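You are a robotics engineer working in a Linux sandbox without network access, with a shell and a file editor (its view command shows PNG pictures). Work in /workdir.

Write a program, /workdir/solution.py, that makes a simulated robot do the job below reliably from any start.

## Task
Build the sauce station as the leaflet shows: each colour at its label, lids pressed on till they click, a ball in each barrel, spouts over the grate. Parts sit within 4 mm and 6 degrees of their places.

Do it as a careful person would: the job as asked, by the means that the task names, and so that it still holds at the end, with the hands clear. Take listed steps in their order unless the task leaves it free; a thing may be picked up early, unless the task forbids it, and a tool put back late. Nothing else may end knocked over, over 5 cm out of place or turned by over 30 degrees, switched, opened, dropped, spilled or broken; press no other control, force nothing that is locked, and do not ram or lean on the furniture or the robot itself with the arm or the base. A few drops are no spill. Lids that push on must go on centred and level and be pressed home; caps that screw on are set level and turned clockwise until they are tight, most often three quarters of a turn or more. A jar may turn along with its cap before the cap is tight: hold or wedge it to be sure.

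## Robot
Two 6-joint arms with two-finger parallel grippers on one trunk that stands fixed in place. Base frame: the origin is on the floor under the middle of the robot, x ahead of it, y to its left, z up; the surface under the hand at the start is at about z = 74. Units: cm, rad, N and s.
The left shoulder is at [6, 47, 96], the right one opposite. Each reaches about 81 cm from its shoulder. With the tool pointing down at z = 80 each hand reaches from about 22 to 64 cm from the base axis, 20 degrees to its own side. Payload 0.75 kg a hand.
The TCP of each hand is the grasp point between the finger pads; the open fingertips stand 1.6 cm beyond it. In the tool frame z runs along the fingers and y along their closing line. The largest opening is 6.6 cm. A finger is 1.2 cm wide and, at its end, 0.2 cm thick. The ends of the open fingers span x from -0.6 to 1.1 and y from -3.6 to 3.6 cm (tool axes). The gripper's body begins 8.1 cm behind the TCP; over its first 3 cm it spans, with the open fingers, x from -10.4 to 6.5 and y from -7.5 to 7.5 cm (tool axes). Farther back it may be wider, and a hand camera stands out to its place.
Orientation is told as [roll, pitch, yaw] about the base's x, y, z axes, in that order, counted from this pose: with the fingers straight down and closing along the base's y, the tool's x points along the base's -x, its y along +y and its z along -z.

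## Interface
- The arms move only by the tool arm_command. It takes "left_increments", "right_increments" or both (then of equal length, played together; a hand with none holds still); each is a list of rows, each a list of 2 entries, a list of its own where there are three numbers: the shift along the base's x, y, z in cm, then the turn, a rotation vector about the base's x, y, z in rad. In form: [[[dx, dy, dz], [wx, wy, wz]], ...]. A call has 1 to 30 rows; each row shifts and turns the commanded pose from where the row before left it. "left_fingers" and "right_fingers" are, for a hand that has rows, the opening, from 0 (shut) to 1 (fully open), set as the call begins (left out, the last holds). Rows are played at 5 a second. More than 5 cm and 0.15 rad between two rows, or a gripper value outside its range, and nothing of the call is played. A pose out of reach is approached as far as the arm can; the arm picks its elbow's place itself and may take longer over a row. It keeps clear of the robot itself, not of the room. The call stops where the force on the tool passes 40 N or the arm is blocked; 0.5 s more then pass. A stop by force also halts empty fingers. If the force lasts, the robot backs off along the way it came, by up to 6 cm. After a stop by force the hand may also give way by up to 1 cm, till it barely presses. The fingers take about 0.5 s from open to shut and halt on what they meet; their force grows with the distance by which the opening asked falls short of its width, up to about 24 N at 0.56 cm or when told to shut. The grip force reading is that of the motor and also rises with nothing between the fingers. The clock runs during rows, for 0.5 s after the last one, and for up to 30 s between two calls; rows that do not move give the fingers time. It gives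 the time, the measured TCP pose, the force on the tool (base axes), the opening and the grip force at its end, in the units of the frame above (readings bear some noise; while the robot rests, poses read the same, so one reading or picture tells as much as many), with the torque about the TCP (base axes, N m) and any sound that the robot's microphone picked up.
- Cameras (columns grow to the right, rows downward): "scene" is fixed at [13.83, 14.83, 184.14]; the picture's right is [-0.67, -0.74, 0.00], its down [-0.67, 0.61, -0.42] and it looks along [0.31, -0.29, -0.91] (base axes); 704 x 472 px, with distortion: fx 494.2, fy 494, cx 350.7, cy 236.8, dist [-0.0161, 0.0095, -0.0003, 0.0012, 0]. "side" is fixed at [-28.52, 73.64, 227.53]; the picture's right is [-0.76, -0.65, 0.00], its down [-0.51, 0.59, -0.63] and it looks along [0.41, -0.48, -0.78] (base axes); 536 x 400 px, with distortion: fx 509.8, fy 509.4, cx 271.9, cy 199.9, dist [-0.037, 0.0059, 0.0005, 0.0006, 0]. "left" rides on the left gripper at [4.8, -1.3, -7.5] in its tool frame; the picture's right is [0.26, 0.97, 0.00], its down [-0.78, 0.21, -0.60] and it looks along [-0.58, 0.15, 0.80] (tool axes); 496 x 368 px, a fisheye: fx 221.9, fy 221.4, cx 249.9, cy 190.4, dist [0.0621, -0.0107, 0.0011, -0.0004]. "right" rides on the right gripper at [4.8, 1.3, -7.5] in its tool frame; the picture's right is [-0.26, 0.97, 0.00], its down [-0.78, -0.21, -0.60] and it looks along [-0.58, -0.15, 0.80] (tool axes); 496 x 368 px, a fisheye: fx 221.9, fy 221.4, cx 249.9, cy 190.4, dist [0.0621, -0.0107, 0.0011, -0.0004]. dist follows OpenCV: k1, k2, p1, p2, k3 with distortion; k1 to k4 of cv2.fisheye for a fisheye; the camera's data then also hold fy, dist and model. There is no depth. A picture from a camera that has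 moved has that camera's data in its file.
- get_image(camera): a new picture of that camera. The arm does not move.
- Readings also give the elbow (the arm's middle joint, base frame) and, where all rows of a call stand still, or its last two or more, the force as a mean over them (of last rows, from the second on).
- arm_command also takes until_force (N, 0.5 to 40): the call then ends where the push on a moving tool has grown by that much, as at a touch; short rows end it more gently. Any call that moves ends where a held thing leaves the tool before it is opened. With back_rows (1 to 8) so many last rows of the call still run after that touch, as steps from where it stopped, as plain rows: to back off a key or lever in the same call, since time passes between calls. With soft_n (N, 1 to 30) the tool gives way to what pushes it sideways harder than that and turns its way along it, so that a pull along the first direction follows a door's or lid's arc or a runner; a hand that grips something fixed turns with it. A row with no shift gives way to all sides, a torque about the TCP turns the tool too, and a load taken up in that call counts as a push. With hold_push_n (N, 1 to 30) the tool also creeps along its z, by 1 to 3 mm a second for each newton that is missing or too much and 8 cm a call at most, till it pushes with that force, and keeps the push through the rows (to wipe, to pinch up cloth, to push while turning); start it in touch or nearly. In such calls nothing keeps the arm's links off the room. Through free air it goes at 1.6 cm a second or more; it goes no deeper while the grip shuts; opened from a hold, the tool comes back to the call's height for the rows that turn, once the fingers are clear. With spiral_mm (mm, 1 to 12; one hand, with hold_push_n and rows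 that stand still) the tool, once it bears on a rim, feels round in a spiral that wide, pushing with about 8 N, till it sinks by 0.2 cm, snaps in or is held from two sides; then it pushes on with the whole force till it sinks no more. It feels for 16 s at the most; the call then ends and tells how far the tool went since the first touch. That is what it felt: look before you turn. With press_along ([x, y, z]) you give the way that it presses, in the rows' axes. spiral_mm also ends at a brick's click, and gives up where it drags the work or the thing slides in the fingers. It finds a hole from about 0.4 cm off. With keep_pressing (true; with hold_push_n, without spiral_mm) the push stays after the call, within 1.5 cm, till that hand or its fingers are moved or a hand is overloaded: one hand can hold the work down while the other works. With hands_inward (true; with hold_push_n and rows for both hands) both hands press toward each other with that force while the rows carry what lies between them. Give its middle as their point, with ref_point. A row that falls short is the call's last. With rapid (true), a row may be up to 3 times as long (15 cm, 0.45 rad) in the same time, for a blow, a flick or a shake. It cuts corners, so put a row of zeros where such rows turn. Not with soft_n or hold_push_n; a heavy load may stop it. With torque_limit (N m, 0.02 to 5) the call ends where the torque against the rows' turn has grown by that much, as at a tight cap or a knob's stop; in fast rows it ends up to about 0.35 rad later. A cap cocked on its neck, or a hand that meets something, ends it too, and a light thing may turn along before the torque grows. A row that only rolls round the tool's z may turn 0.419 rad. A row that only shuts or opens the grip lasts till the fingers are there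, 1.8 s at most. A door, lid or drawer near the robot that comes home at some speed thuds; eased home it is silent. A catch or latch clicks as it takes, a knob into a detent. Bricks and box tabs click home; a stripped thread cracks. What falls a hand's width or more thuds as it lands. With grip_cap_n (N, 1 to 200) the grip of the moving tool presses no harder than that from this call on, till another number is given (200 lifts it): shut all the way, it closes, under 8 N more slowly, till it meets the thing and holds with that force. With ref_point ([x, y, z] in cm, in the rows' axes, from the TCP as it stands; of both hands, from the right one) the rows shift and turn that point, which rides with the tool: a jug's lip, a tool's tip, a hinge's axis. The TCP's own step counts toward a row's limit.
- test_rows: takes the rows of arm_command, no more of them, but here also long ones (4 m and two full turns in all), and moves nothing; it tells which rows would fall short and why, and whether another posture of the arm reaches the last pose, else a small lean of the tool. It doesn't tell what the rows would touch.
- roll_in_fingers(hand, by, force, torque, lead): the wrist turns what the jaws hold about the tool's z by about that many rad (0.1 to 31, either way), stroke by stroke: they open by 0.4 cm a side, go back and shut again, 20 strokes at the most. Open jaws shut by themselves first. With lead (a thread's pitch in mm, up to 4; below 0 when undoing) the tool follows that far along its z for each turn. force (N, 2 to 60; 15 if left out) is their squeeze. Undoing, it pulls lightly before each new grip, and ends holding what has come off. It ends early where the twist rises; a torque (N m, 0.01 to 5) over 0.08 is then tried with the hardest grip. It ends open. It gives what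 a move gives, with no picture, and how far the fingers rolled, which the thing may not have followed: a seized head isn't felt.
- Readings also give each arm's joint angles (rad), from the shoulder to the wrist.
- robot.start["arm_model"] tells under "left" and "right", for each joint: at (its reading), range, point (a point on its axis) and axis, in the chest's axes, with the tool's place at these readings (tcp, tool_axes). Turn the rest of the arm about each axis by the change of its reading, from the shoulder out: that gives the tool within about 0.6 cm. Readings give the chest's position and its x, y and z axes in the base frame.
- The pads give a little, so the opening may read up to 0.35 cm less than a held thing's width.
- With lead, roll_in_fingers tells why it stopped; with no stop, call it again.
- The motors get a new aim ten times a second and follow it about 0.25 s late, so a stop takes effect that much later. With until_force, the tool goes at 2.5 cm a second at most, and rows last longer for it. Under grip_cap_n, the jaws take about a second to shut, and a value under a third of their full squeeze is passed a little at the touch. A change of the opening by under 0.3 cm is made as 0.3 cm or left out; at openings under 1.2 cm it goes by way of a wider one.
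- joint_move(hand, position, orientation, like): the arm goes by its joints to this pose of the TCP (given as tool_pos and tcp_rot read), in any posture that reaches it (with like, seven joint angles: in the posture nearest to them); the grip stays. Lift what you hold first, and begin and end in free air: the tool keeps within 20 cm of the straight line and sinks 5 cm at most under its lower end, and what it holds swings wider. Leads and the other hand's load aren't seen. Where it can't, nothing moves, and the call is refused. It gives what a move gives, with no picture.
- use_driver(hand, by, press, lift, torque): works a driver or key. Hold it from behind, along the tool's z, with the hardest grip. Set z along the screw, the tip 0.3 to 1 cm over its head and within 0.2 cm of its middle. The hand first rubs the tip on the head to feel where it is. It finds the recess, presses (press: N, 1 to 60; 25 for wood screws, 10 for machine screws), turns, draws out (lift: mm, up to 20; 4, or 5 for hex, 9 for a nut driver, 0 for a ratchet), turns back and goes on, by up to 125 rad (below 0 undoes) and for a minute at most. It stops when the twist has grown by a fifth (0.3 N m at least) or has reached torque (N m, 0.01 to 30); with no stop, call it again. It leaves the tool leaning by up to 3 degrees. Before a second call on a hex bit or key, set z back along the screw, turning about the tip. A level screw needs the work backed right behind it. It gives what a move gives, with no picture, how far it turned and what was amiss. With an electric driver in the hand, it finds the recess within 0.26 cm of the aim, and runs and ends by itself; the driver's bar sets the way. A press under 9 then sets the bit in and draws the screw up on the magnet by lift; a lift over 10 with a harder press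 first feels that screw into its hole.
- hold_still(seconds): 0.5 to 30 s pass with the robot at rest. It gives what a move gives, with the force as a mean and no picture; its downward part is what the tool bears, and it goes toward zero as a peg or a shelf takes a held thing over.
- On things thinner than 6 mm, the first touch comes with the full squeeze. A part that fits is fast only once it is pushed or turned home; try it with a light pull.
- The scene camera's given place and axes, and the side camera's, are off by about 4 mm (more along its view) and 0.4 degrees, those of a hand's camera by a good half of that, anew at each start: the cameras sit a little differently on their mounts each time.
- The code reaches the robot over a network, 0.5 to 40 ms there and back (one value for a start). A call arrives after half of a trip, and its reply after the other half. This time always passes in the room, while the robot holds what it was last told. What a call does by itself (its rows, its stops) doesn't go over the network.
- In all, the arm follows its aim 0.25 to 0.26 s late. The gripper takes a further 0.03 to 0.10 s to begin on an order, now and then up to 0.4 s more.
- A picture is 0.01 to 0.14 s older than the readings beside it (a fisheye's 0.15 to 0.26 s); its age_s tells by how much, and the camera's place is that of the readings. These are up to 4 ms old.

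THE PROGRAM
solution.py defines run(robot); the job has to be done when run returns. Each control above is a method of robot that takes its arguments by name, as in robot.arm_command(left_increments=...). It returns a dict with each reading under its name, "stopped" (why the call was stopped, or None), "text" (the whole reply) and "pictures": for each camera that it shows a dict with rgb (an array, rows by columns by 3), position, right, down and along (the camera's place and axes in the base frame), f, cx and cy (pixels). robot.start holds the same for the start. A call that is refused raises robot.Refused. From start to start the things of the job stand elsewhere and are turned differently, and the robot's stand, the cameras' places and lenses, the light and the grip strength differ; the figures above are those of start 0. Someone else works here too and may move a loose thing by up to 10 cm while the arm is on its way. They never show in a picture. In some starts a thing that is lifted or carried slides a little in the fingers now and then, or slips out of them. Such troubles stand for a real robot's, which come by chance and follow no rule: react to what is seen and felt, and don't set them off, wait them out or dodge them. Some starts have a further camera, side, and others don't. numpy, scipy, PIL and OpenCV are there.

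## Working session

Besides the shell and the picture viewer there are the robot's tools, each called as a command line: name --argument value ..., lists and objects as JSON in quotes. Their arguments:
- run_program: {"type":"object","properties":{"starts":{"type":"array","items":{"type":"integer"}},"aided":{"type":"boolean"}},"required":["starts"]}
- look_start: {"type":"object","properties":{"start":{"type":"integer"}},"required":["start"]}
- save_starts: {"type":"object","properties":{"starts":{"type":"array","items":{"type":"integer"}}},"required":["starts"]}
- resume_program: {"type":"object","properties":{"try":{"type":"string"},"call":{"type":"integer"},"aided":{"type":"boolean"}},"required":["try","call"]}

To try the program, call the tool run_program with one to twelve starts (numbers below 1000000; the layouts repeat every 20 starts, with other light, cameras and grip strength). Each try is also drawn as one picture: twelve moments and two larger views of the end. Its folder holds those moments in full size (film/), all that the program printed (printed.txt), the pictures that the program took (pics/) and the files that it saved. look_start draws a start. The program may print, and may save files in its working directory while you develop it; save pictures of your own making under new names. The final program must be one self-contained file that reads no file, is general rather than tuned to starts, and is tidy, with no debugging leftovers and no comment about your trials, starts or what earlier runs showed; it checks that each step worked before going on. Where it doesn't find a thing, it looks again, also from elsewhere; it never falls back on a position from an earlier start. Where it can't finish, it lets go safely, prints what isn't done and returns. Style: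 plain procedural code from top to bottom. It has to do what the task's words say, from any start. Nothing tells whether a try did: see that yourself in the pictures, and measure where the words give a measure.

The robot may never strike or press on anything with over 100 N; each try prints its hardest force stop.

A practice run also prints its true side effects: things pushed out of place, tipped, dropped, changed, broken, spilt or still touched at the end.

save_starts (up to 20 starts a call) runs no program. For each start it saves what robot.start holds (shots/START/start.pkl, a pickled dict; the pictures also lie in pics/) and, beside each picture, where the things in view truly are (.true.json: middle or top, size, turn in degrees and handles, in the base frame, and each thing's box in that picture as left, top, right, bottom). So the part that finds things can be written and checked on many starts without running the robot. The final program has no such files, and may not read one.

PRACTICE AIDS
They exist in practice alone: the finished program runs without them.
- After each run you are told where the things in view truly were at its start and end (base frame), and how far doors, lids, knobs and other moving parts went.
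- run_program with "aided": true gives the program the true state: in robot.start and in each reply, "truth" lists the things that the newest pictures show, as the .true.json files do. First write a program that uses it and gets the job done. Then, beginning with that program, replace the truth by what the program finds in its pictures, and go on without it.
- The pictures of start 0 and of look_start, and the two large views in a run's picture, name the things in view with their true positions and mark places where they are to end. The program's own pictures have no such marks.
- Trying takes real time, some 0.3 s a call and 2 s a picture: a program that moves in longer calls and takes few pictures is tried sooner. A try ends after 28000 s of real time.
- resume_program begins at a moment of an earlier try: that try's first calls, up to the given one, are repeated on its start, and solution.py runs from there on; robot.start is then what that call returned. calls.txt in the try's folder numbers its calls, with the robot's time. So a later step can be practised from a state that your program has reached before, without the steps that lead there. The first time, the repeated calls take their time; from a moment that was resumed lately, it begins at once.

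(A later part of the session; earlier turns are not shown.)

```bash
cd /workdir && cat dev/mont.py | head -30; cat src/f_search.py
```

```text
import sys,cv2,numpy as np
# usage: mont.py out cols scale rot files...
out,cols,sc,rot=sys.argv[1],int(sys.argv[2]),float(sys.argv[3]),int(sys.argv[4])
ims=[]
for f in sys.argv[5:]:
    im=cv2.imread(f)
    if rot: im=im[::-1,::-1].copy()
    if ims: im=cv2.resize(im,ims[0].shape[1::-1],interpolation=cv2.INTER_CUBIC)
    else: im=cv2.resize(im,None,fx=sc,fy=sc,interpolation=cv2.INTER_CUBIC)
    cv2.putText(im,f.split('/')[-1][:-4],(4,14),0,0.5,(0,255,0),1)
    ims.append(im)
while len(ims)%cols: ims.append(ims[0]*0)
cv2.imwrite(out,np.vstack([np.hstack(ims[i:i+cols]) for i in range(0,len(ims),cols)]))


# ---------------------------------------------------------------- finding things

COLOURS = {"brown": (0.2, 0.1), "yellow": (0.13, 0.3), "red": (0.5, -0.03)}
STANDING = {"station": spread(0.4, 0, 0, 2), "jar tray": spread(0.4, 0, 0, 2), "pump tray": spread(0.4, 0, 0, 2),
            "grate": spread(0.3, 0.03, 0.1, 1.5), "jar": spread(0.3, 0.03, 0.2, 0), "lid": spread(0.3, 0.03, 0.3, 0),
            "barrel": spread(0.2, 0.03, 1.5, 0), "ball": spread(0.2, 0.05, 0, 0), "spring": spread(0.2, 0.04, 0.3, 15),
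            "plunger": spread(0.2, 0.05, 2, 4)}
LEAST_MATCH = {"station": 0.4, "jar tray": 0.4, "pump tray": 0.35, "grate": 0.36, "jar": 0.42, "lid": 0.42,
               "barrel": 0.4, "ball": 0.28, "spring": 0.3, "plunger": 0.4}
# How a part that has fallen over may lie, flat or propped up: the slope of its axis and its turn about that axis.
LYING = {"jar": [(0, 0)], "barrel": [(0.063, 0), (0.42, 0)], "spring": [(0, 0), (0, np.pi)],
         "plunger": [(0.14, 0.165), (0.14, np.pi - 0.165), (0.5, 0.5), (0.5, np.pi - 0.5)]}
FURNITURE = ("station", "jar tray", "pump tray")
YAW_STEPS = {"station": np.arange(0, 360, 8), "jar tray": np.arange(-120, -59, 5), "pump tray": np.arange(-120, -59, 5),
             "grate": np.arange(0, 180, 6), "plunger": np.arange(0, 360, 15), "spring": np.arange(0, 360, 90)}


def distance_to(kind, points):
    """How far points, given in a shape's frame, lie outside its solids."""
    distance = np.full(points.shape[:-1], 99.0)
    for low, high in SHAPES[kind]["boxes"]:
        out = np.maximum(low - points, points - high)
        distance = np.minimum(distance, np.linalg.norm(np.maximum(out, 0), axis=-1) + np.minimum(out.max(-1), 0))
    for x, y, r, low, high in SHAPES[kind]["cylinders"]:
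        wide = np.hypot(points[..., 0] - x, points[..., 1] - y) - r
        tall = np.maximum(low - points[..., 2], points[..., 2] - high)
        outside = np.hypot(np.maximum(wide, 0), np.maximum(tall, 0))
        distance = np.minimum(distance, outside + np.minimum(np.maximum(wide, tall), 0))
    return distance


def middle_of(kind):
    return SHAPES[kind]["edges"][:, :3].mean(0)


def lies(frame):
    return lean_of(frame) > 0.8


def resting_spread(kind, frame):
    """How well the pose of a thing that has just been found is known; of a lying part the x axis is about upright."""
    return spread(0.4, 0.5, 5, 10 * (kind in YAW_STEPS)) * (0.2, 1, 1, 1, 0.4, 1) if lies(frame) else STANDING[kind]


def lying_poses(kind):
    """The poses of a part on its side, with its middle over the origin."""
    edges, poses = SHAPES[kind]["edges"], []
    for azimuth, (slope, roll) in product(AROUND, LYING.get(kind, [])):
        turn = spin(2, azimuth) @ spin(1, np.pi / 2 - slope) @ spin(2, roll)
        poses.append(pose((*-turn[:2] @ middle_of(kind), (edges[:, 6] - edges[:, :3] @ turn[2]).max()), turn))
    return poses


def ground(places):
    """The height of the table, tray or station under each place."""
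    heights = np.zeros(len(places))
    for name, low, high, height in (
            ("jar tray", (-JAR_TRAY_X, JAR_TRAY_NEAR), (JAR_TRAY_X, JAR_TRAY_FAR), TRAY_FLOOR),
            ("pump tray", (PUMP_TRAY_LEFT, PUMP_TRAY_NEAR), (PUMP_TRAY_RIGHT, PUMP_TRAY_FAR), TRAY_FLOOR),
            ("station", (-APRON_X, APRON_FRONT), (APRON_X, BLOCK_FRONT), APRON_TOP),
            ("station", (-BLOCK_X, BLOCK_FRONT), (BLOCK_X, BLOCK_BACK), BLOCK_TOP)):
        local = apply(inverse(where(name)), np.c_[places[:, :2], heights])[:, :2]
        heights[((local > low) & (local < high)).all(1)] = height
    return heights + where("table")[2, 3]


def resting_poses(name, centre, reach, step, fallen):
    """Poses in which a thing may stand round a place, or lie if it has fallen, clear of the other things."""
    kind = NODES[name]["kind"]
    grid = np.dstack(np.meshgrid(*[np.arange(-reach, reach + step, step)] * 2)).reshape(-1, 2)
    places = grid[np.linalg.norm(grid, axis=1) <= reach] + centre[:2]
    part = kind in GRIPS
    places = np.c_[places, ground(places) if part else np.full(len(places), where("table")[2, 3])]
    for other in things() if part else ():
        if other != name and NODES[other]["kind"] in GRIPS and NODES[other]["sure"]:
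            middles = apply(inverse(where(other)), places + (0, 0, middle_of(kind)[2]))
            places = places[distance_to(NODES[other]["kind"], middles) > 0.5]
    poses = [flat_pose(0, 0, 0, yaw) for yaw in np.radians(YAW_STEPS.get(kind, [0]))] + (lying_poses(kind) if fallen else [])
    frames = np.repeat(poses, len(places), 0)
    frames[:, :3, 3] += np.tile(places, (len(poses), 1))
    return frames


def new_edges(view, name):
    """The fixed camera's view with only the edges that are new since this step began, or lie where a grip was tried."""
    change, slope = (np.hypot(*np.linalg.norm(np.gradient(image, axis=(0, 1)), axis=3))
                     for image in (view["image"] - EARLIER["image"], view["image"]))
    kept = view["usable"] * ((change > 0.6 * slope) & (change > 3 * np.median(change)))
    for frame in TRIED:
        local = inverse(where(view["camera"])) @ frame
        pixels = project(view, apply(local, outline(NODES[name]["kind"], inverse(local)[:3, 3])[0]))
        cv2.polylines(kept, pixels.astype(np.int32)[:, None], True, 1, 5)
    return unexplained(dict(view, kept=kept), name)


def rate_poses(view, name, frames, blur):
    """For many poses of a thing in the base frame: how much of its edges the picture shows."""
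    camera = where(view["camera"])
    eyes = np.einsum("nji,nj->ni", frames[:, :3, :3], camera[:3, 3] - frames[:, :3, 3])
    _, sides = np.unique(np.round(unit(eyes) * 5) @ (1, 20, 400), return_inverse=True)
    scores = np.zeros(len(frames))
    for side in range(sides.max() + 1):
        eye = eyes[sides == side].mean(0)
        points, tangents, _ = own_outline(name, eye)
        if NODES[name]["kind"] == "barrel":
            # Seen from the side its rims crowd together, and count for less.
            share = np.clip(1.8 * abs(unit(eye - (0, 0, FLANGE_LOW))[2]), 0.3, 1)
            tangents = tangents * np.where(tangents[:, 2:] != 0, 1, share)
        skip, local = 1 + len(points) // 90, inverse(camera) @ frames[sides == side]
        scores[sides == side] = rate(layer(view, name), points[::skip], tangents[::skip] * skip, local, blur)
    return np.where((frames[:, :3, 3] - camera[:3, 3]) @ camera[:3, 2] < 3, -1, scores)


def second_opinion(view, name, frames):
    """What the fixed camera's new edges add to a hand camera's match of a dropped part in these poses."""
    if name not in CHANGES or view["camera"] == "scene camera":
        return np.zeros(len(frames))
    return rate_poses(CHANGES[name], name, frames, 2.5) - 0.15


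def discount(frames):
    """What counts against poses that are propped up, or in which a grip has already been tried."""
    tries = sum((np.linalg.norm(frames[..., :3, 3] - tried[:3, 3], axis=-1) < 2) & (frames[..., :3, 2] @ tried[:3, 2] > 0.9)
                for tried in TRIED)
    return 0.08 * (tries + (abs(frames[..., 2, 2] - 0.5) < 0.22))


def scan(view, name, frames, blur, count):
    """The most promising of many poses, at least a little apart."""
    scores, best = rate_poses(view, name, frames, blur) + second_opinion(view, name, frames) - discount(frames), []
    while len(best) < count and scores.max() > 0.05:
        best.append(frames[scores.argmax()])
        scores[(np.linalg.norm(frames[:, :3, 3] - best[-1][:3, 3], axis=1) < 1.3)
               & (np.einsum("nij,ij->n", frames[:, :3, :3], best[-1][:3, :3]) > 2.7)] = -1
    return best


def match(view, name, share=0.3):
    """How well the picture shows a thing where it is believed to be; None if less than this share of it could show."""
    edges = visible_edges(view, [name]).get(name)
    frame = relative(view, name)[0]
    if edges is None or len(edges[0]) < share * min(200, len(own_outline(name, inverse(frame)[:3, 3])[0])):
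        return None
    return float(rate(layer(view, name), *edges[:2], frame[None], 1.3)[0] + second_opinion(view, name, where(name)[None])[0])


def slotted(view):
    """Whether the grate's slots show; its outline alone is much like that of the empty recess."""
    along = np.arange(-11.5, 11.5, 0.1)
    points = apply(where("grate"), np.c_[along, 0 * along, np.full(len(along), PLATE_TOP)])
    seen = in_sight(view, points, np.full(len(points), "grate"))
    if seen.sum() < 60:
        return False
    grey = sample(view["image"], project(view, apply(inverse(where(view["camera"])), points[seen]))[None])[0].mean(1)
    waves = np.convolve(np.diff(grey) * np.exp(2j * np.pi * along[seen][1:]), np.ones(30) / 30, "valid")
    note("slots", np.median(abs(waves)))  #dev
    return np.median(abs(waves)) > 1.5


def slot_shift(view):
    """How far along its length the grate is from where it is believed to be; None unless its slots show from near.

    The slots' phase gives the fraction of a pitch, and the ends of their row give the whole pitches."""
    along = np.arange(-22, 22, 0.1)
    lanes = [np.c_[SLOT_PITCH * along, 0 * along, 0 * along] + (0, y, PLATE_TOP) for y in (-1.9, 1.9, -1, -0.5, 0, 0.5, 1)]
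    points = apply(where("grate"), lanes)
    pixels = project(view, apply(inverse(where(view["camera"])), points))
    scale = abs((np.gradient(pixels[4], along, axis=0) * unit(pixels[1] - pixels[0])[:, ::-1]) @ (1, -1))
    seen = in_sight(view, np.vstack(points[:2]), np.full(2 * len(along), "grate")).reshape(2, -1).all(0) & (scale > 4)
    seen, grey = np.convolve(seen, np.ones(11), "same") > 10, np.log(sample(view["image"], pixels).mean(2) + 1)
    ripple, *beside = (np.convolve(np.gradient(lane) * np.exp(2j * np.pi * along), np.ones(10), "same")
                       for lane in (grey[2:].mean(0), grey[0], grey[1]))
    depth = abs(ripple) - np.abs(beside).max(0)
    clear = seen & (scale > 12) & (depth > 0.3)
    if clear.sum() < 40:
        return None
    shifts = np.angle((np.exp(1j * np.angle(ripple)) * scale ** 2)[clear].sum() / 1j) / (2 * np.pi) + np.arange(-10, 11)
    votes = seen * (np.clip(6 * depth / np.median(depth[clear]), 0, 2) - 1)
    scores = np.interp(shifts[:, None] + np.arange(-11, 12), along, votes).sum(1)
    return SLOT_PITCH * shifts[(scores - np.interp(abs(shifts), (0, 1, 10), (0, 0.5, 2))).argmax()]


def follow_slots(view):
    """Puts the grate where its slots say, as its outline fits almost as well when it is slid along itself."""
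    for _ in range(3):
        shift = slot_shift(view) if "grate" in things() and ("grate", 1) not in BUILT else None
        if shift is None:
            return
        note("slot shift", view["camera"], shift)  #dev
        NODES["grate"]["pose"] = NODES["grate"]["pose"] @ pose((shift, 0, 0))
        if abs(shift) < 0.3:
            return
        loosen("grate", spread(0.1, 0.05, 0.5, 0.5) * min(abs(shift), 3) * (0, 1, 1, 1, 1, 1))
        view["report"].update(observe(view, ["grate"]))


def pale_disc(view, name):
    """Whether a loose ball's place shows a pale spot whose hue differs from all round it."""
    middle, hues = apply(relative(view, name)[0], (0, 0, BALL_R)), layer(view, name)["image"]
    rim = ring(view["f"] * BALL_R / np.linalg.norm(middle), 0, 16)[None, :, :2]
    inside, outside = (project(view, middle) + share * rim for share in (0.55, 1.6))
    own = sample(hues, inside)[0].mean(0)
    return (np.percentile(np.linalg.norm(sample(hues, outside)[0] - own, axis=1), 25) > 14 and np.linalg.norm(own) < 110
            and sample(view["image"], inside).mean() > 0.88 * np.median(sample(view["image"], outside).mean(2)))


def flanged(view, name):
    """Whether a lying barrel has its flange at the end where it is believed to be; only a near picture can deny it."""
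    frame = relative(view, name)[0]
    points, tangents, _ = own_outline(name, inverse(frame)[:3, 3])
    rim, shifts = np.hypot(*points[:, :2].T) > FLANGE_R - 0.1, product((-0.3, 0, 0.3), (-0.3, 0, 0.3), np.arange(-1, 1.01, 0.1))
    score = rate(view, points[rim], tangents[rim], np.array([frame @ pose(shift) for shift in shifts]), 1.3).max()
    if np.linalg.norm(apply(frame, (0, 0, FLANGE_LOW))) < 19: note("flange", np.linalg.norm(apply(frame, (0, 0, FLANGE_LOW))), score)  #dev
    return np.linalg.norm(apply(frame, (0, 0, FLANGE_LOW))) > 19 or score > 0.25


def genuine(view, name):
    """A further test for the parts that their outline alone does not give away."""
    kind = NODES[name]["kind"]
    if kind == "barrel" and lies(where(name)):
        return flanged(view, name)
    return slotted(view) if kind == "grate" else pale_disc(view, name) if kind == "ball" else True


def shows(view, name, margin=0.0):
    return (match(view, name) or 0) > LEAST_MATCH[NODES[name]["kind"]] + margin and genuine(view, name)


def swing(name, degrees):
    """Allows for a turn of a held part about the place where it is held."""
    node = NODES[name]
    turns = np.eye(3)[:3 if node["kind"] in YAW_STEPS else 0 if node["kind"] == "ball" else 2]
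    steps = np.c_[np.cross((0, 0, grip_of(name)[0]), turns), turns] * np.radians(degrees)
    FILTER["cov"][node["at"], node["at"]] += steps.T @ steps


def slip(name, share):
    """Allows that a held part has slid between the fingers and turned about their closing line."""
    node = NODES[name]
    across, closing, along = node["pose"][:3, :3]
    steps = share * np.array([np.r_[0.4 * across, 0, 0, 0], np.r_[0.5 * along, 0, 0, 0],
                              0.14 * np.r_[np.cross((0, 0, grip_of(name)[0]), closing), closing]])
    FILTER["cov"][node["at"], node["at"]] += steps.T @ steps


def unsettle(name, share=1.0):
    """Allows that a thing has been pushed."""
    if name in FURNITURE:
        loosen(name, share * spread(1.0, 0, 0, 4))
    elif NODES[name]["parent"] in HANDS:
        loosen(name, share * spread(0.1, 0.1, 0, 7 * (NODES[name]["kind"] in YAW_STEPS)))
        swing(name, share * 2)
        slip(name, share)
    else:
        loosen(name, share * spread(0.35, 0.45, 0, 0))
        swing(name, share * 7)


def turn_to_fit(view, name):
    """Tries every turn of a standing spring or plunger about its own axis; a spout has to be of its head's colour."""
    kind, edges = NODES[name]["kind"], visible_edges(view, [name]).get(name)
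    keep = edges and edges[2] >= (6 if kind == "plunger" else 0)
    if edges is None or keep.sum() < 20:
        return False
    turns = np.array([flat_pose(0, 0, 0, yaw) for yaw in np.radians(np.arange(0, 360, 3))])
    frames = relative(view, name)[0] @ turns
    scores = rate(view, edges[0][keep], edges[1][keep], frames, 1.5)
    needed = max(scores[[-1, 0, 1]].max() + 0.15, 0.35)
    if kind == "plunger" and name in HUES:
        spout = np.linspace((0, -2.5, SPOUT_Z), (0, -SPOUT_BEND, BEND_Z), 9)
        seen = chroma(sample(view["rgb"], project(view, np.array([apply(frame, spout) for frame in frames]))))
        off = np.median(np.linalg.norm(seen - np.median(HUES[name], 0), axis=2), axis=1)
        scores *= off < min(off[0] + 0.03, 0.1)
    if scores.max() < needed:
        return False
    note("turned", name, scores.argmax() * 3, needed, scores.max())  #dev
    put(name, NODES[name]["parent"], NODES[name]["pose"] @ turns[scores.argmax()], resting_spread(kind, where(name)))
    return True


def photograph(robot, camera):
    return prepare(robot.get_image(camera=camera)["pictures"][camera], camera)


def look(robot, camera):
    """Takes a picture and fits it; a tray, the station or a held part that does not fit is sought more widely."""
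    view = photograph(robot, camera)
    for name in FURNITURE:
        unsettle(name, 0.02)
    before, view["report"] = snapshot(), observe(view)
    eye = where(view["camera"])[:3, 3]
    near = [name for name in FURNITURE if np.linalg.norm(apply(where(name), middle_of(name)) - eye) < 36]
    near += [name for name in in_hand() if NODES[name]["kind"] != "ball" and (
        NODES[name]["parent"] == camera or NODES[name]["kind"] != "spring" and np.linalg.norm(where(name)[:3, 3] - eye) < 30)]
    scores = {name: match(view, name) for name in near}
    astray = [name for name, score in scores.items() if score is not None and score < LEAST_MATCH[NODES[name]["kind"]]]
    if astray:
        plain = snapshot()
        restore(before)
        for name in astray:
            unsettle(name)
        report = observe(view)
        gain = sum((match(view, name) or 0) - score for name, score in scores.items() if score is not None)
        note("astray", camera, {name: round(scores[name], 2) for name in astray}, gain)  #dev
        if gain > 0.12 and any(shows(view, name) for name in astray):
            view["report"] = report
        else:
            restore(plain)
    follow_slots(view)
    note_hues(view)
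    return view


def unexplained(view, name):
    """The view without the edges that the other things account for."""
    kept = view["kept"].copy()
    known = [other for other in things() if other != name and (NODES[other]["sure"] or other in FURNITURE)]
    for other, (points, tangents, _) in visible_edges(view, known).items():
        ends = [project(view, apply(relative(view, other)[0], points + side * tangents)) for side in (-0.5, 0.5)]
        cv2.polylines(kept, np.stack(ends, 1).round().astype(np.int32), False, 0, 2)
    return with_edges(dict(view, kept=kept), view["image"])


def has_room(name):
    """Whether a thing keeps out of the parts that are known to be where they are believed, and a spring out of the sockets."""
    solids = SHAPES[NODES[name]["kind"]]["cylinders"].reshape(-1, 5) if name not in FURNITURE else np.zeros((0, 5))
    core = apply(where(name), np.c_[solids[:, :2], solids[:, 3:].mean(1)])
    others = [other for other in things() if other != name and NODES[other]["kind"] in GRIPS and NODES[other]["sure"]]
    return all((distance_to(NODES[other]["kind"], apply(inverse(where(other)), core)) > 0.5 * solids[:, 2]).all()
               for other in others + ["pump tray"] * (NODES[name]["kind"] == "spring"))


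def search(view, name, centre, reach, needed, fallen=False):
    """Looks for a thing round a place, and moves it there in the filter if it is found."""
    node, kind = NODES[name], NODES[name]["kind"]
    before = dict(node)
    view = unexplained(view, name) if kind in LYING else view
    scale = view["f"] / np.linalg.norm(where(view["camera"])[:3, 3] - centre)
    step = max(0.45, 4.0 / scale) * (1 if kind in GRIPS else 1.5)
    frames = resting_poses(name, centre, reach, step, fallen)
    results = [(match(view, name) or 0, where(name))] if node["sure"] and fallen else []
    node.update(parent=None, lost=False)
    for frame in scan(view, name, frames, 2.5 if step * scale < 6 else 4, 24 if fallen else 10):
        node["pose"] = frame
        sigma = resting_spread(kind, frame) * [step / 0.5, step / 0.5, 1, 1, 1, 2]
        for blurs in ((2.5, 2.5, 1.5), (1.5, 1.3)):
            edges = visible_edges(view, [name]).get(name)
            if edges:
                change = best_step(layer(view, name), *edges[:2], relative(view, name)[0], np.diag(sigma ** 2), blurs)
                node["pose"] = node["pose"] @ nudges(change[None])[0]
            sigma = sigma / 2
        results.append(((match(view, name, 0.55) or 0) * genuine(view, name) * has_room(name), node["pose"]))
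    node.update(before)
    toll = 0.02 if kind in GRIPS and not fallen else 0.005
    score, frame = max(results, default=(0, None), key=lambda result: (
        result[0] > needed, result[0] - discount(result[1]) - toll * np.linalg.norm(result[1][:3, 3] - centre)))
    note("search", name, view["camera"], np.array(sorted([r[0] for r in results])[::-1][:4]), None if frame is None else frame[:3, 3])  #dev
    if score > needed:
        if kind == "grate" and frame[:3, 0] @ where(name)[:3, 0] < 0:
            frame = frame @ flat_pose(0, 0, 0, np.pi)
        if name not in TAKEN_FROM:
            HUES.pop(name, None)
        put(name, "table", inverse(where("table")) @ frame, resting_spread(kind, frame))
        node["sure"] = True
    return score > needed


def is_loose(name):
    """Whether a thing is a part that is neither held nor built in."""
    return NODES[name]["kind"] in GRIPS and not any(rides_on(name, carrier) for carrier in HANDS + ("station",))


def review(view):
    """Checks the loose parts that a near picture should show, and looks round for those of which it shows nothing."""
    eye, missing, changed = where(view["camera"])[:3, 3], [], []
    for name in filter(is_loose, things()):
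        if np.linalg.norm(where(name)[:3, 3] - eye) < 45 and match(view, name) is not None:
            if NODES[name]["kind"] in ("spring", "plunger") and turn_to_fit(view, name):
                changed.append(name)
            if shows(view, name):
                NODES[name]["sure"] = True
            elif (match(view, name) or 0) < (0.17 if NODES[name]["sure"] else 0.3):
                note("missing", name, match(view, name))  #dev
                NODES[name]["sure"] = False
                missing.append(name)
    changed += [name for name in missing if search(view, name, where(name)[:3, 3], 12, LEAST_MATCH[NODES[name]["kind"]] + 0.1)]
    if changed:
        view["report"].update(observe(view, sorted(set(changed))))
        note_hues(view)


def chroma(rgb):
    """Redness and yellowness."""
    return -np.diff(rgb.astype(float)) / (rgb.sum(-1, keepdims=True) + 15)


def hue(view, name, points):
    """The chroma of those points of a thing that show; None if too few do."""
    points = apply(where(name), points)
    points = points[in_sight(view, points, np.full(len(points), name))]
    if len(points) < 5:
        return None
    return chroma(np.median(sample(view["rgb"], project(view, apply(inverse(where(view["camera"])), points))[None])[0], 0))


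def note_hues(view):
    """Collects the colours of the jars, lids, plungers and labels that the picture shows."""
    for name, (found, _) in view["report"].items():
        kind, eye = NODES[name]["kind"], inverse(relative(view, name)[0])[:3, 3]
        spots = {}
        if kind == "jar":
            spots[name] = [(*(JAR_R * spin(2, angle) @ unit(eye * (1, 1, 0)))[:2], z)
                           for angle in (-0.6, 0, 0.6) for z in (7, 7.7, 8.4, 9.1)]
        elif kind in ("lid", "plunger"):
            spots[name] = ring(2.05, LID_TOP, 16)[:, :3] if kind == "lid" else ring(0.9, HEAD_TOP, 12)[:, :3]
        elif kind == "station" and unit(eye)[1] < -0.25:
            spots = {f"label {i}": [((i - 1) * HOLE_PITCH + x, BLOCK_FRONT, z)
                                    for x in np.linspace(-2.6, 2.6, 6) for z in (4.1, 5.4)] for i in range(3)}
        for key, points in spots.items():
            seen = hue(view, name, points) if found > 0.55 and name not in TAKEN_FROM else None
            if seen is not None:
                HUES.setdefault(key, []).append(seen)


def by_colour(kind):
    """Which of three things has which colour, with allowance for the cameras' cast."""
    def misfit(names):
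        off = np.array([np.median(HUES[name], 0) - usual for name, usual in zip(names, COLOURS.values()) if name in HUES])
        return ((off - 0.7 * off.mean(0)) ** 2).sum() if len(off) else 0
    return dict(zip(COLOURS, min(permutations(f"{kind} {i}" for i in range(3)), key=misfit)))


def lay_out_kit():
    """The first guess for each part is the place that its tray has for it."""
    for i, side in enumerate((-1, 0, 1)):
        for kind, tray, x, y, lift in (
                ("ball", "jar tray", side * SEAT_PITCH, 0, 0.07), ("lid", "jar tray", side * 8.7, 8.8, 0),
                ("jar", "jar tray", side * 8.7, 19, 0), ("spring", "pump tray", 0.3 + side * 6.4, -7.5, 0),
                ("barrel", "pump tray", side * SOCKET_PITCH, 0, 0),
                ("plunger", "pump tray", side * SOCKET_PITCH, ROD_SOCKET_Y, 0)):
            put(f"{kind} {i}", tray, flat_pose(x, y, TRAY_FLOOR + lift), STANDING[kind], kind)
    put("grate", "pump tray", flat_pose(GRATE_PLACE, 3, TRAY_FLOOR, np.pi / 2), STANDING["grate"], "grate")
```

```bash
cd /workdir && sed -n 640,670p src/i_job.py; P=runs/035_start339/pics; ./py dev/mont.py tmp/a.png 3 1 0 $P/569_scene.png $P/572_left.png $P/574_left.png $P/608_left.png $P/612_left.png $P/614_left.png $P/643_left.png $P/648_left.png $P/653_scene.png $P/655_left.png $P/657_left.png $P/659_right.png; ./py dev/mont.py tmp/b.png 3 1 0 $P/661_right.png $P/665_scene.png $P/667_right.png $P/669_right.png $P/676_right.png $P/678_right.png
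```

```text
            for hole in holes_for(kind, hand):
                assemble(robot, hand, kind, hole, labels[hole] if kind in ("jar", "lid", "plunger") else None)
            if kind == "plunger":
                check_spouts(robot, labels)
            to_do.remove(kind)
        print("The sauce station is built.")
    except (Mishap, robot.Refused) as trouble:
        print(f"Stopped because {trouble}. Steps not done: {', '.join(to_do)}.")
    withdraw(robot)
```

View /workdir/tmp/a.png

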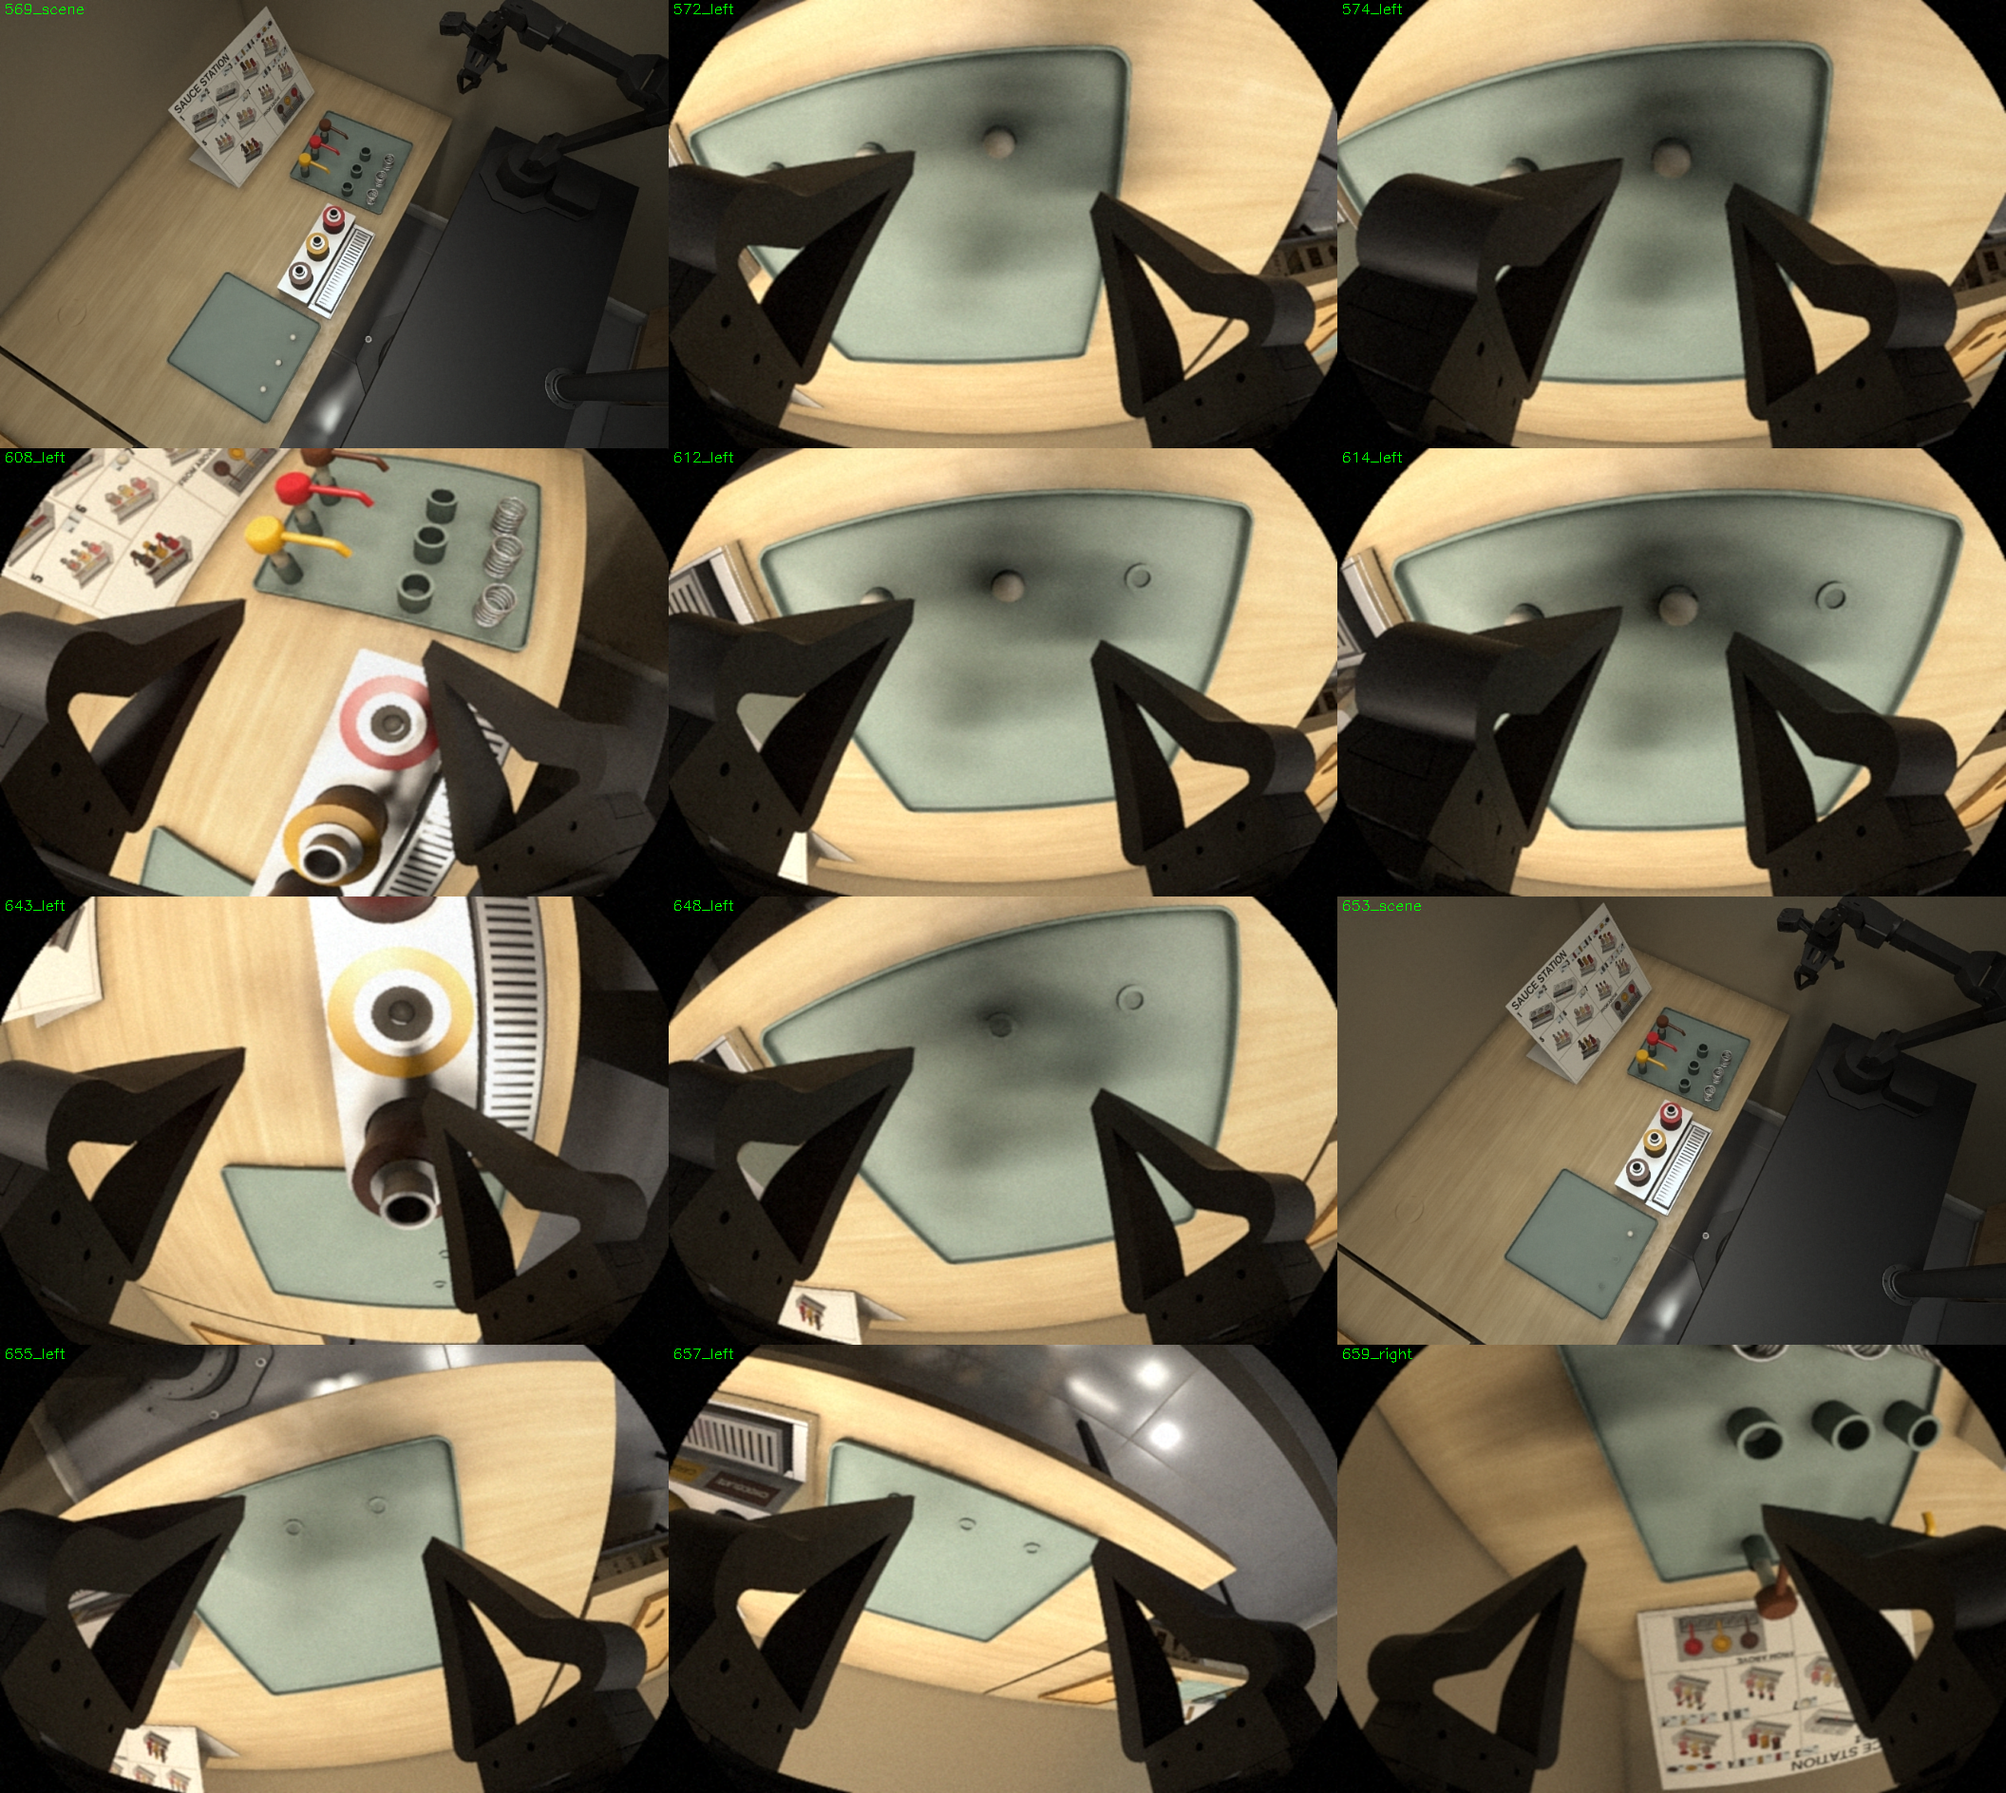

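```bash
cd /workdir && cat build.py; cat dev/harness.py; cat dev/x_resumed.py; cat dev/lib.py | head -5; cat dev/see.py | head -40; cat dev/n.sh
```

```text
import sys,glob,re
# build.py [final] [extra files...]: joins src/*.py; lines that end in '#dev' are left out of the final file
final='final' in sys.argv; extra=[a for a in sys.argv[1:] if a.endswith('.py')]
t=''.join(open(f).read() for f in sorted(glob.glob('src/*.py')))
if final: t=''.join(l for l in t.splitlines(True) if not l.rstrip().endswith('#dev'))
else:
    open('dev/lib.py','w').write(t+'\ndef note(*a):\n    if VERBOSE[0]: print(*a)\nVERBOSE=[False]\n')
    t+=''.join('\n'+open(f).read() for f in extra)+open('dev/harness.py').read()
if 'lib' not in sys.argv: open('solution.py','w').write(t)
compile(t,'solution.py','exec')


# ================================================================ development only
import pickle as _pickle, time as _time, traceback as _tb, copy as _copy
LOG = []
_T0 = _time.time()
_main = run
_out = []
def _state():
    return _copy.deepcopy(dict(NODES=NODES, ARMS=ARMS, FILTER={"cov": FILTER["cov"].astype(np.float32)}, BUILT=BUILT, TAKEN_FROM=TAKEN_FROM, TRIED=TRIED, HUES={k: [np.median(v, 0)] for k, v in HUES.items()}))
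def _resume(robot, folder, call):
    """State as it was before the picture `call`; resume with that call's number."""
    st = [e for e in _pickle.load(open(f"/workdir/runs/{folder}/log.pkl", "rb"))["log"] if e["call"] == call][0]["state"]
    for k, v in st.items(): globals()[k].clear(); (globals()[k].extend if k == "TRIED" else globals()[k].update)(v)
    FILTER["cov"] = FILTER["cov"].astype(float); _Proxy.calls = call
def note(*a):
    s = " ".join(np.array2string(np.asarray(x), precision=2, suppress_small=True, max_line_width=200) if isinstance(x, (np.ndarray, np.floating, float)) else str([None if y is None else round(float(y), 2) for y in x]) if isinstance(x, list) else str(x) for x in a)
    _out.append(f"[{_Proxy.calls}] {s}")
class _Proxy:
    calls = 0
    def __init__(self, robot): self._r = robot; self.start = robot.start; self.Refused = robot.Refused
    def __getattr__(self, name):
        f = getattr(self._r, name)
        def g(**kw):
            st = _state() if name == "get_image" else {h: _copy.deepcopy(ARMS[h]) for h in ARMS}
            r = f(**kw); _Proxy.calls += 1
            keep = {k: v for k, v in r.items() if k != "pictures"}
            if name == "get_image": keep["pictures"] = {c: {k: v for k, v in p.items() if k != "rgb"} for c, p in r["pictures"].items()}
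            LOG.append(dict(call=_Proxy.calls, name=name, args=kw, reply=keep, state=st))
            if r.get("stopped"): note("STOPPED", r["stopped"])
            return r
        return g
def run(robot):
    np.set_printoptions(precision=2, suppress=True, linewidth=200)
    try:
        _main(_Proxy(robot))
    except Exception:
        _out.append(_tb.format_exc()); print(_tb.format_exc()[-600:])
    _pickle.dump(dict(log=LOG, start={k: v for k, v in robot.start.items() if k != "pictures"}, end=_state()), open("log.pkl", "wb"))
    open("notes.txt", "w").write("\n".join(_out) + "\n")
    print("calls", _Proxy.calls, "real", round(_time.time() - _T0), "cpu", round(_time.process_time()))
STEPS = STEPS[:1]
_job = run
def run(robot):
    pics = {}
    for c in ("scene", "left", "right"):
        r = robot.get_image(camera=c); pics[c] = r["pictures"][c]
    robot.start = {**robot.start, **r, "pictures": pics}
    _job(robot)
"""Builds the sauce station: grate, jars, lids, barrels, balls, springs and plungers.

One Kalman filter holds the arms' errors, the cameras' places and the poses of all things; it is
fed by fitting the things' edges in the pictures. Lengths are in cm, angles in rad unless said.
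"""
from tools import *
# see.py RUN cols size item...   item = call[:thing[:half cm[:z]]][+]   (+ draws the fitted edges)
def atcall(L,c):
    return [e for e in L['log'] if e['name']=='get_image' and e['call']>=c][0]
def tile(L,item,size):
    over=item.endswith('+'); p=item.rstrip('+').split(':'); e=atcall(L,int(p[0])); setstate(e['state']); v=picture(L,e)
    if over: v['report']=observe(v)
    own=NODES[v['camera']]['parent']; c=np.array([v['cx'],v['cy']]); h=184
    if len(p)>1:
        n=p[1].replace('_',' '); pt=apply(where(n),(0,0,float(p[3])) if len(p)>3 else middle_of(NODES[n]['kind'])); loc=apply(inverse(where(v['camera'])),pt)
        c=project(v,loc); h=v['f']*(float(p[2]) if len(p)>2 else 6)/np.linalg.norm(loc)
    s=size/2/h; M=np.array([[s,0,size/2-s*c[0]],[0,s,size/2-s*c[1]]])
    im=cv2.warpAffine((255*(v['rgb'][...,::-1]/255.)**.75).astype(np.uint8),M,(size,size),flags=cv2.INTER_CUBIC)
    if over:
        for n,ed in visible_edges(v,things()).items():
            px,nr,w,_=edge_rows(v,relative(v,n)[0],*ed[:2]); off,wo=edge_offsets(v,px,nr,.7)
            for u,o,k in zip(px@M[:,:2].T+M[:,2],off,wo): cv2.circle(im,tuple(np.round(u*16).astype(int).tolist()),16,(0,255,0) if k>.1 and abs(o)<1.1 else (255,0,255),-1,cv2.LINE_AA,4)
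    im=(im[::-1,::-1] if own else im).copy(); cv2.putText(im,f"{e['call']} {v['camera'][:1]}",(4,16),0,.55,(0,255,255),1); return im
if __name__=='__main__':
    Ls={}; run_=sys.argv[1]; ims=[]
    for it in sys.argv[4:]:
        if it[0]=='@': run_=it[1:]; continue
        if run_ not in Ls: Ls[run_]=loadrun(run_)
        ims.append(tile(Ls[run_],it,int(sys.argv[3])))
    sheet(ims,int(sys.argv[2]))
#!/bin/bash
# n.sh START from to [regex]: notes between two calls
d=$(ls -d /workdir/runs/*_start$1 | tail -1)
awk -v a=$2 -v b=$3 -F'[][]' '/^\[/{c=$2+0} c>=a&&c<=b' $d/notes.txt | grep -E "${4:-.}" | sed -E 's/([0-9]\.[0-9]{2})[0-9]+/\1/g; s/ +/ /g; s/\[ /[/g' | cut -c1-150 | tr '\n' ';' | sed 's/;\[/ [/g'; echo
```

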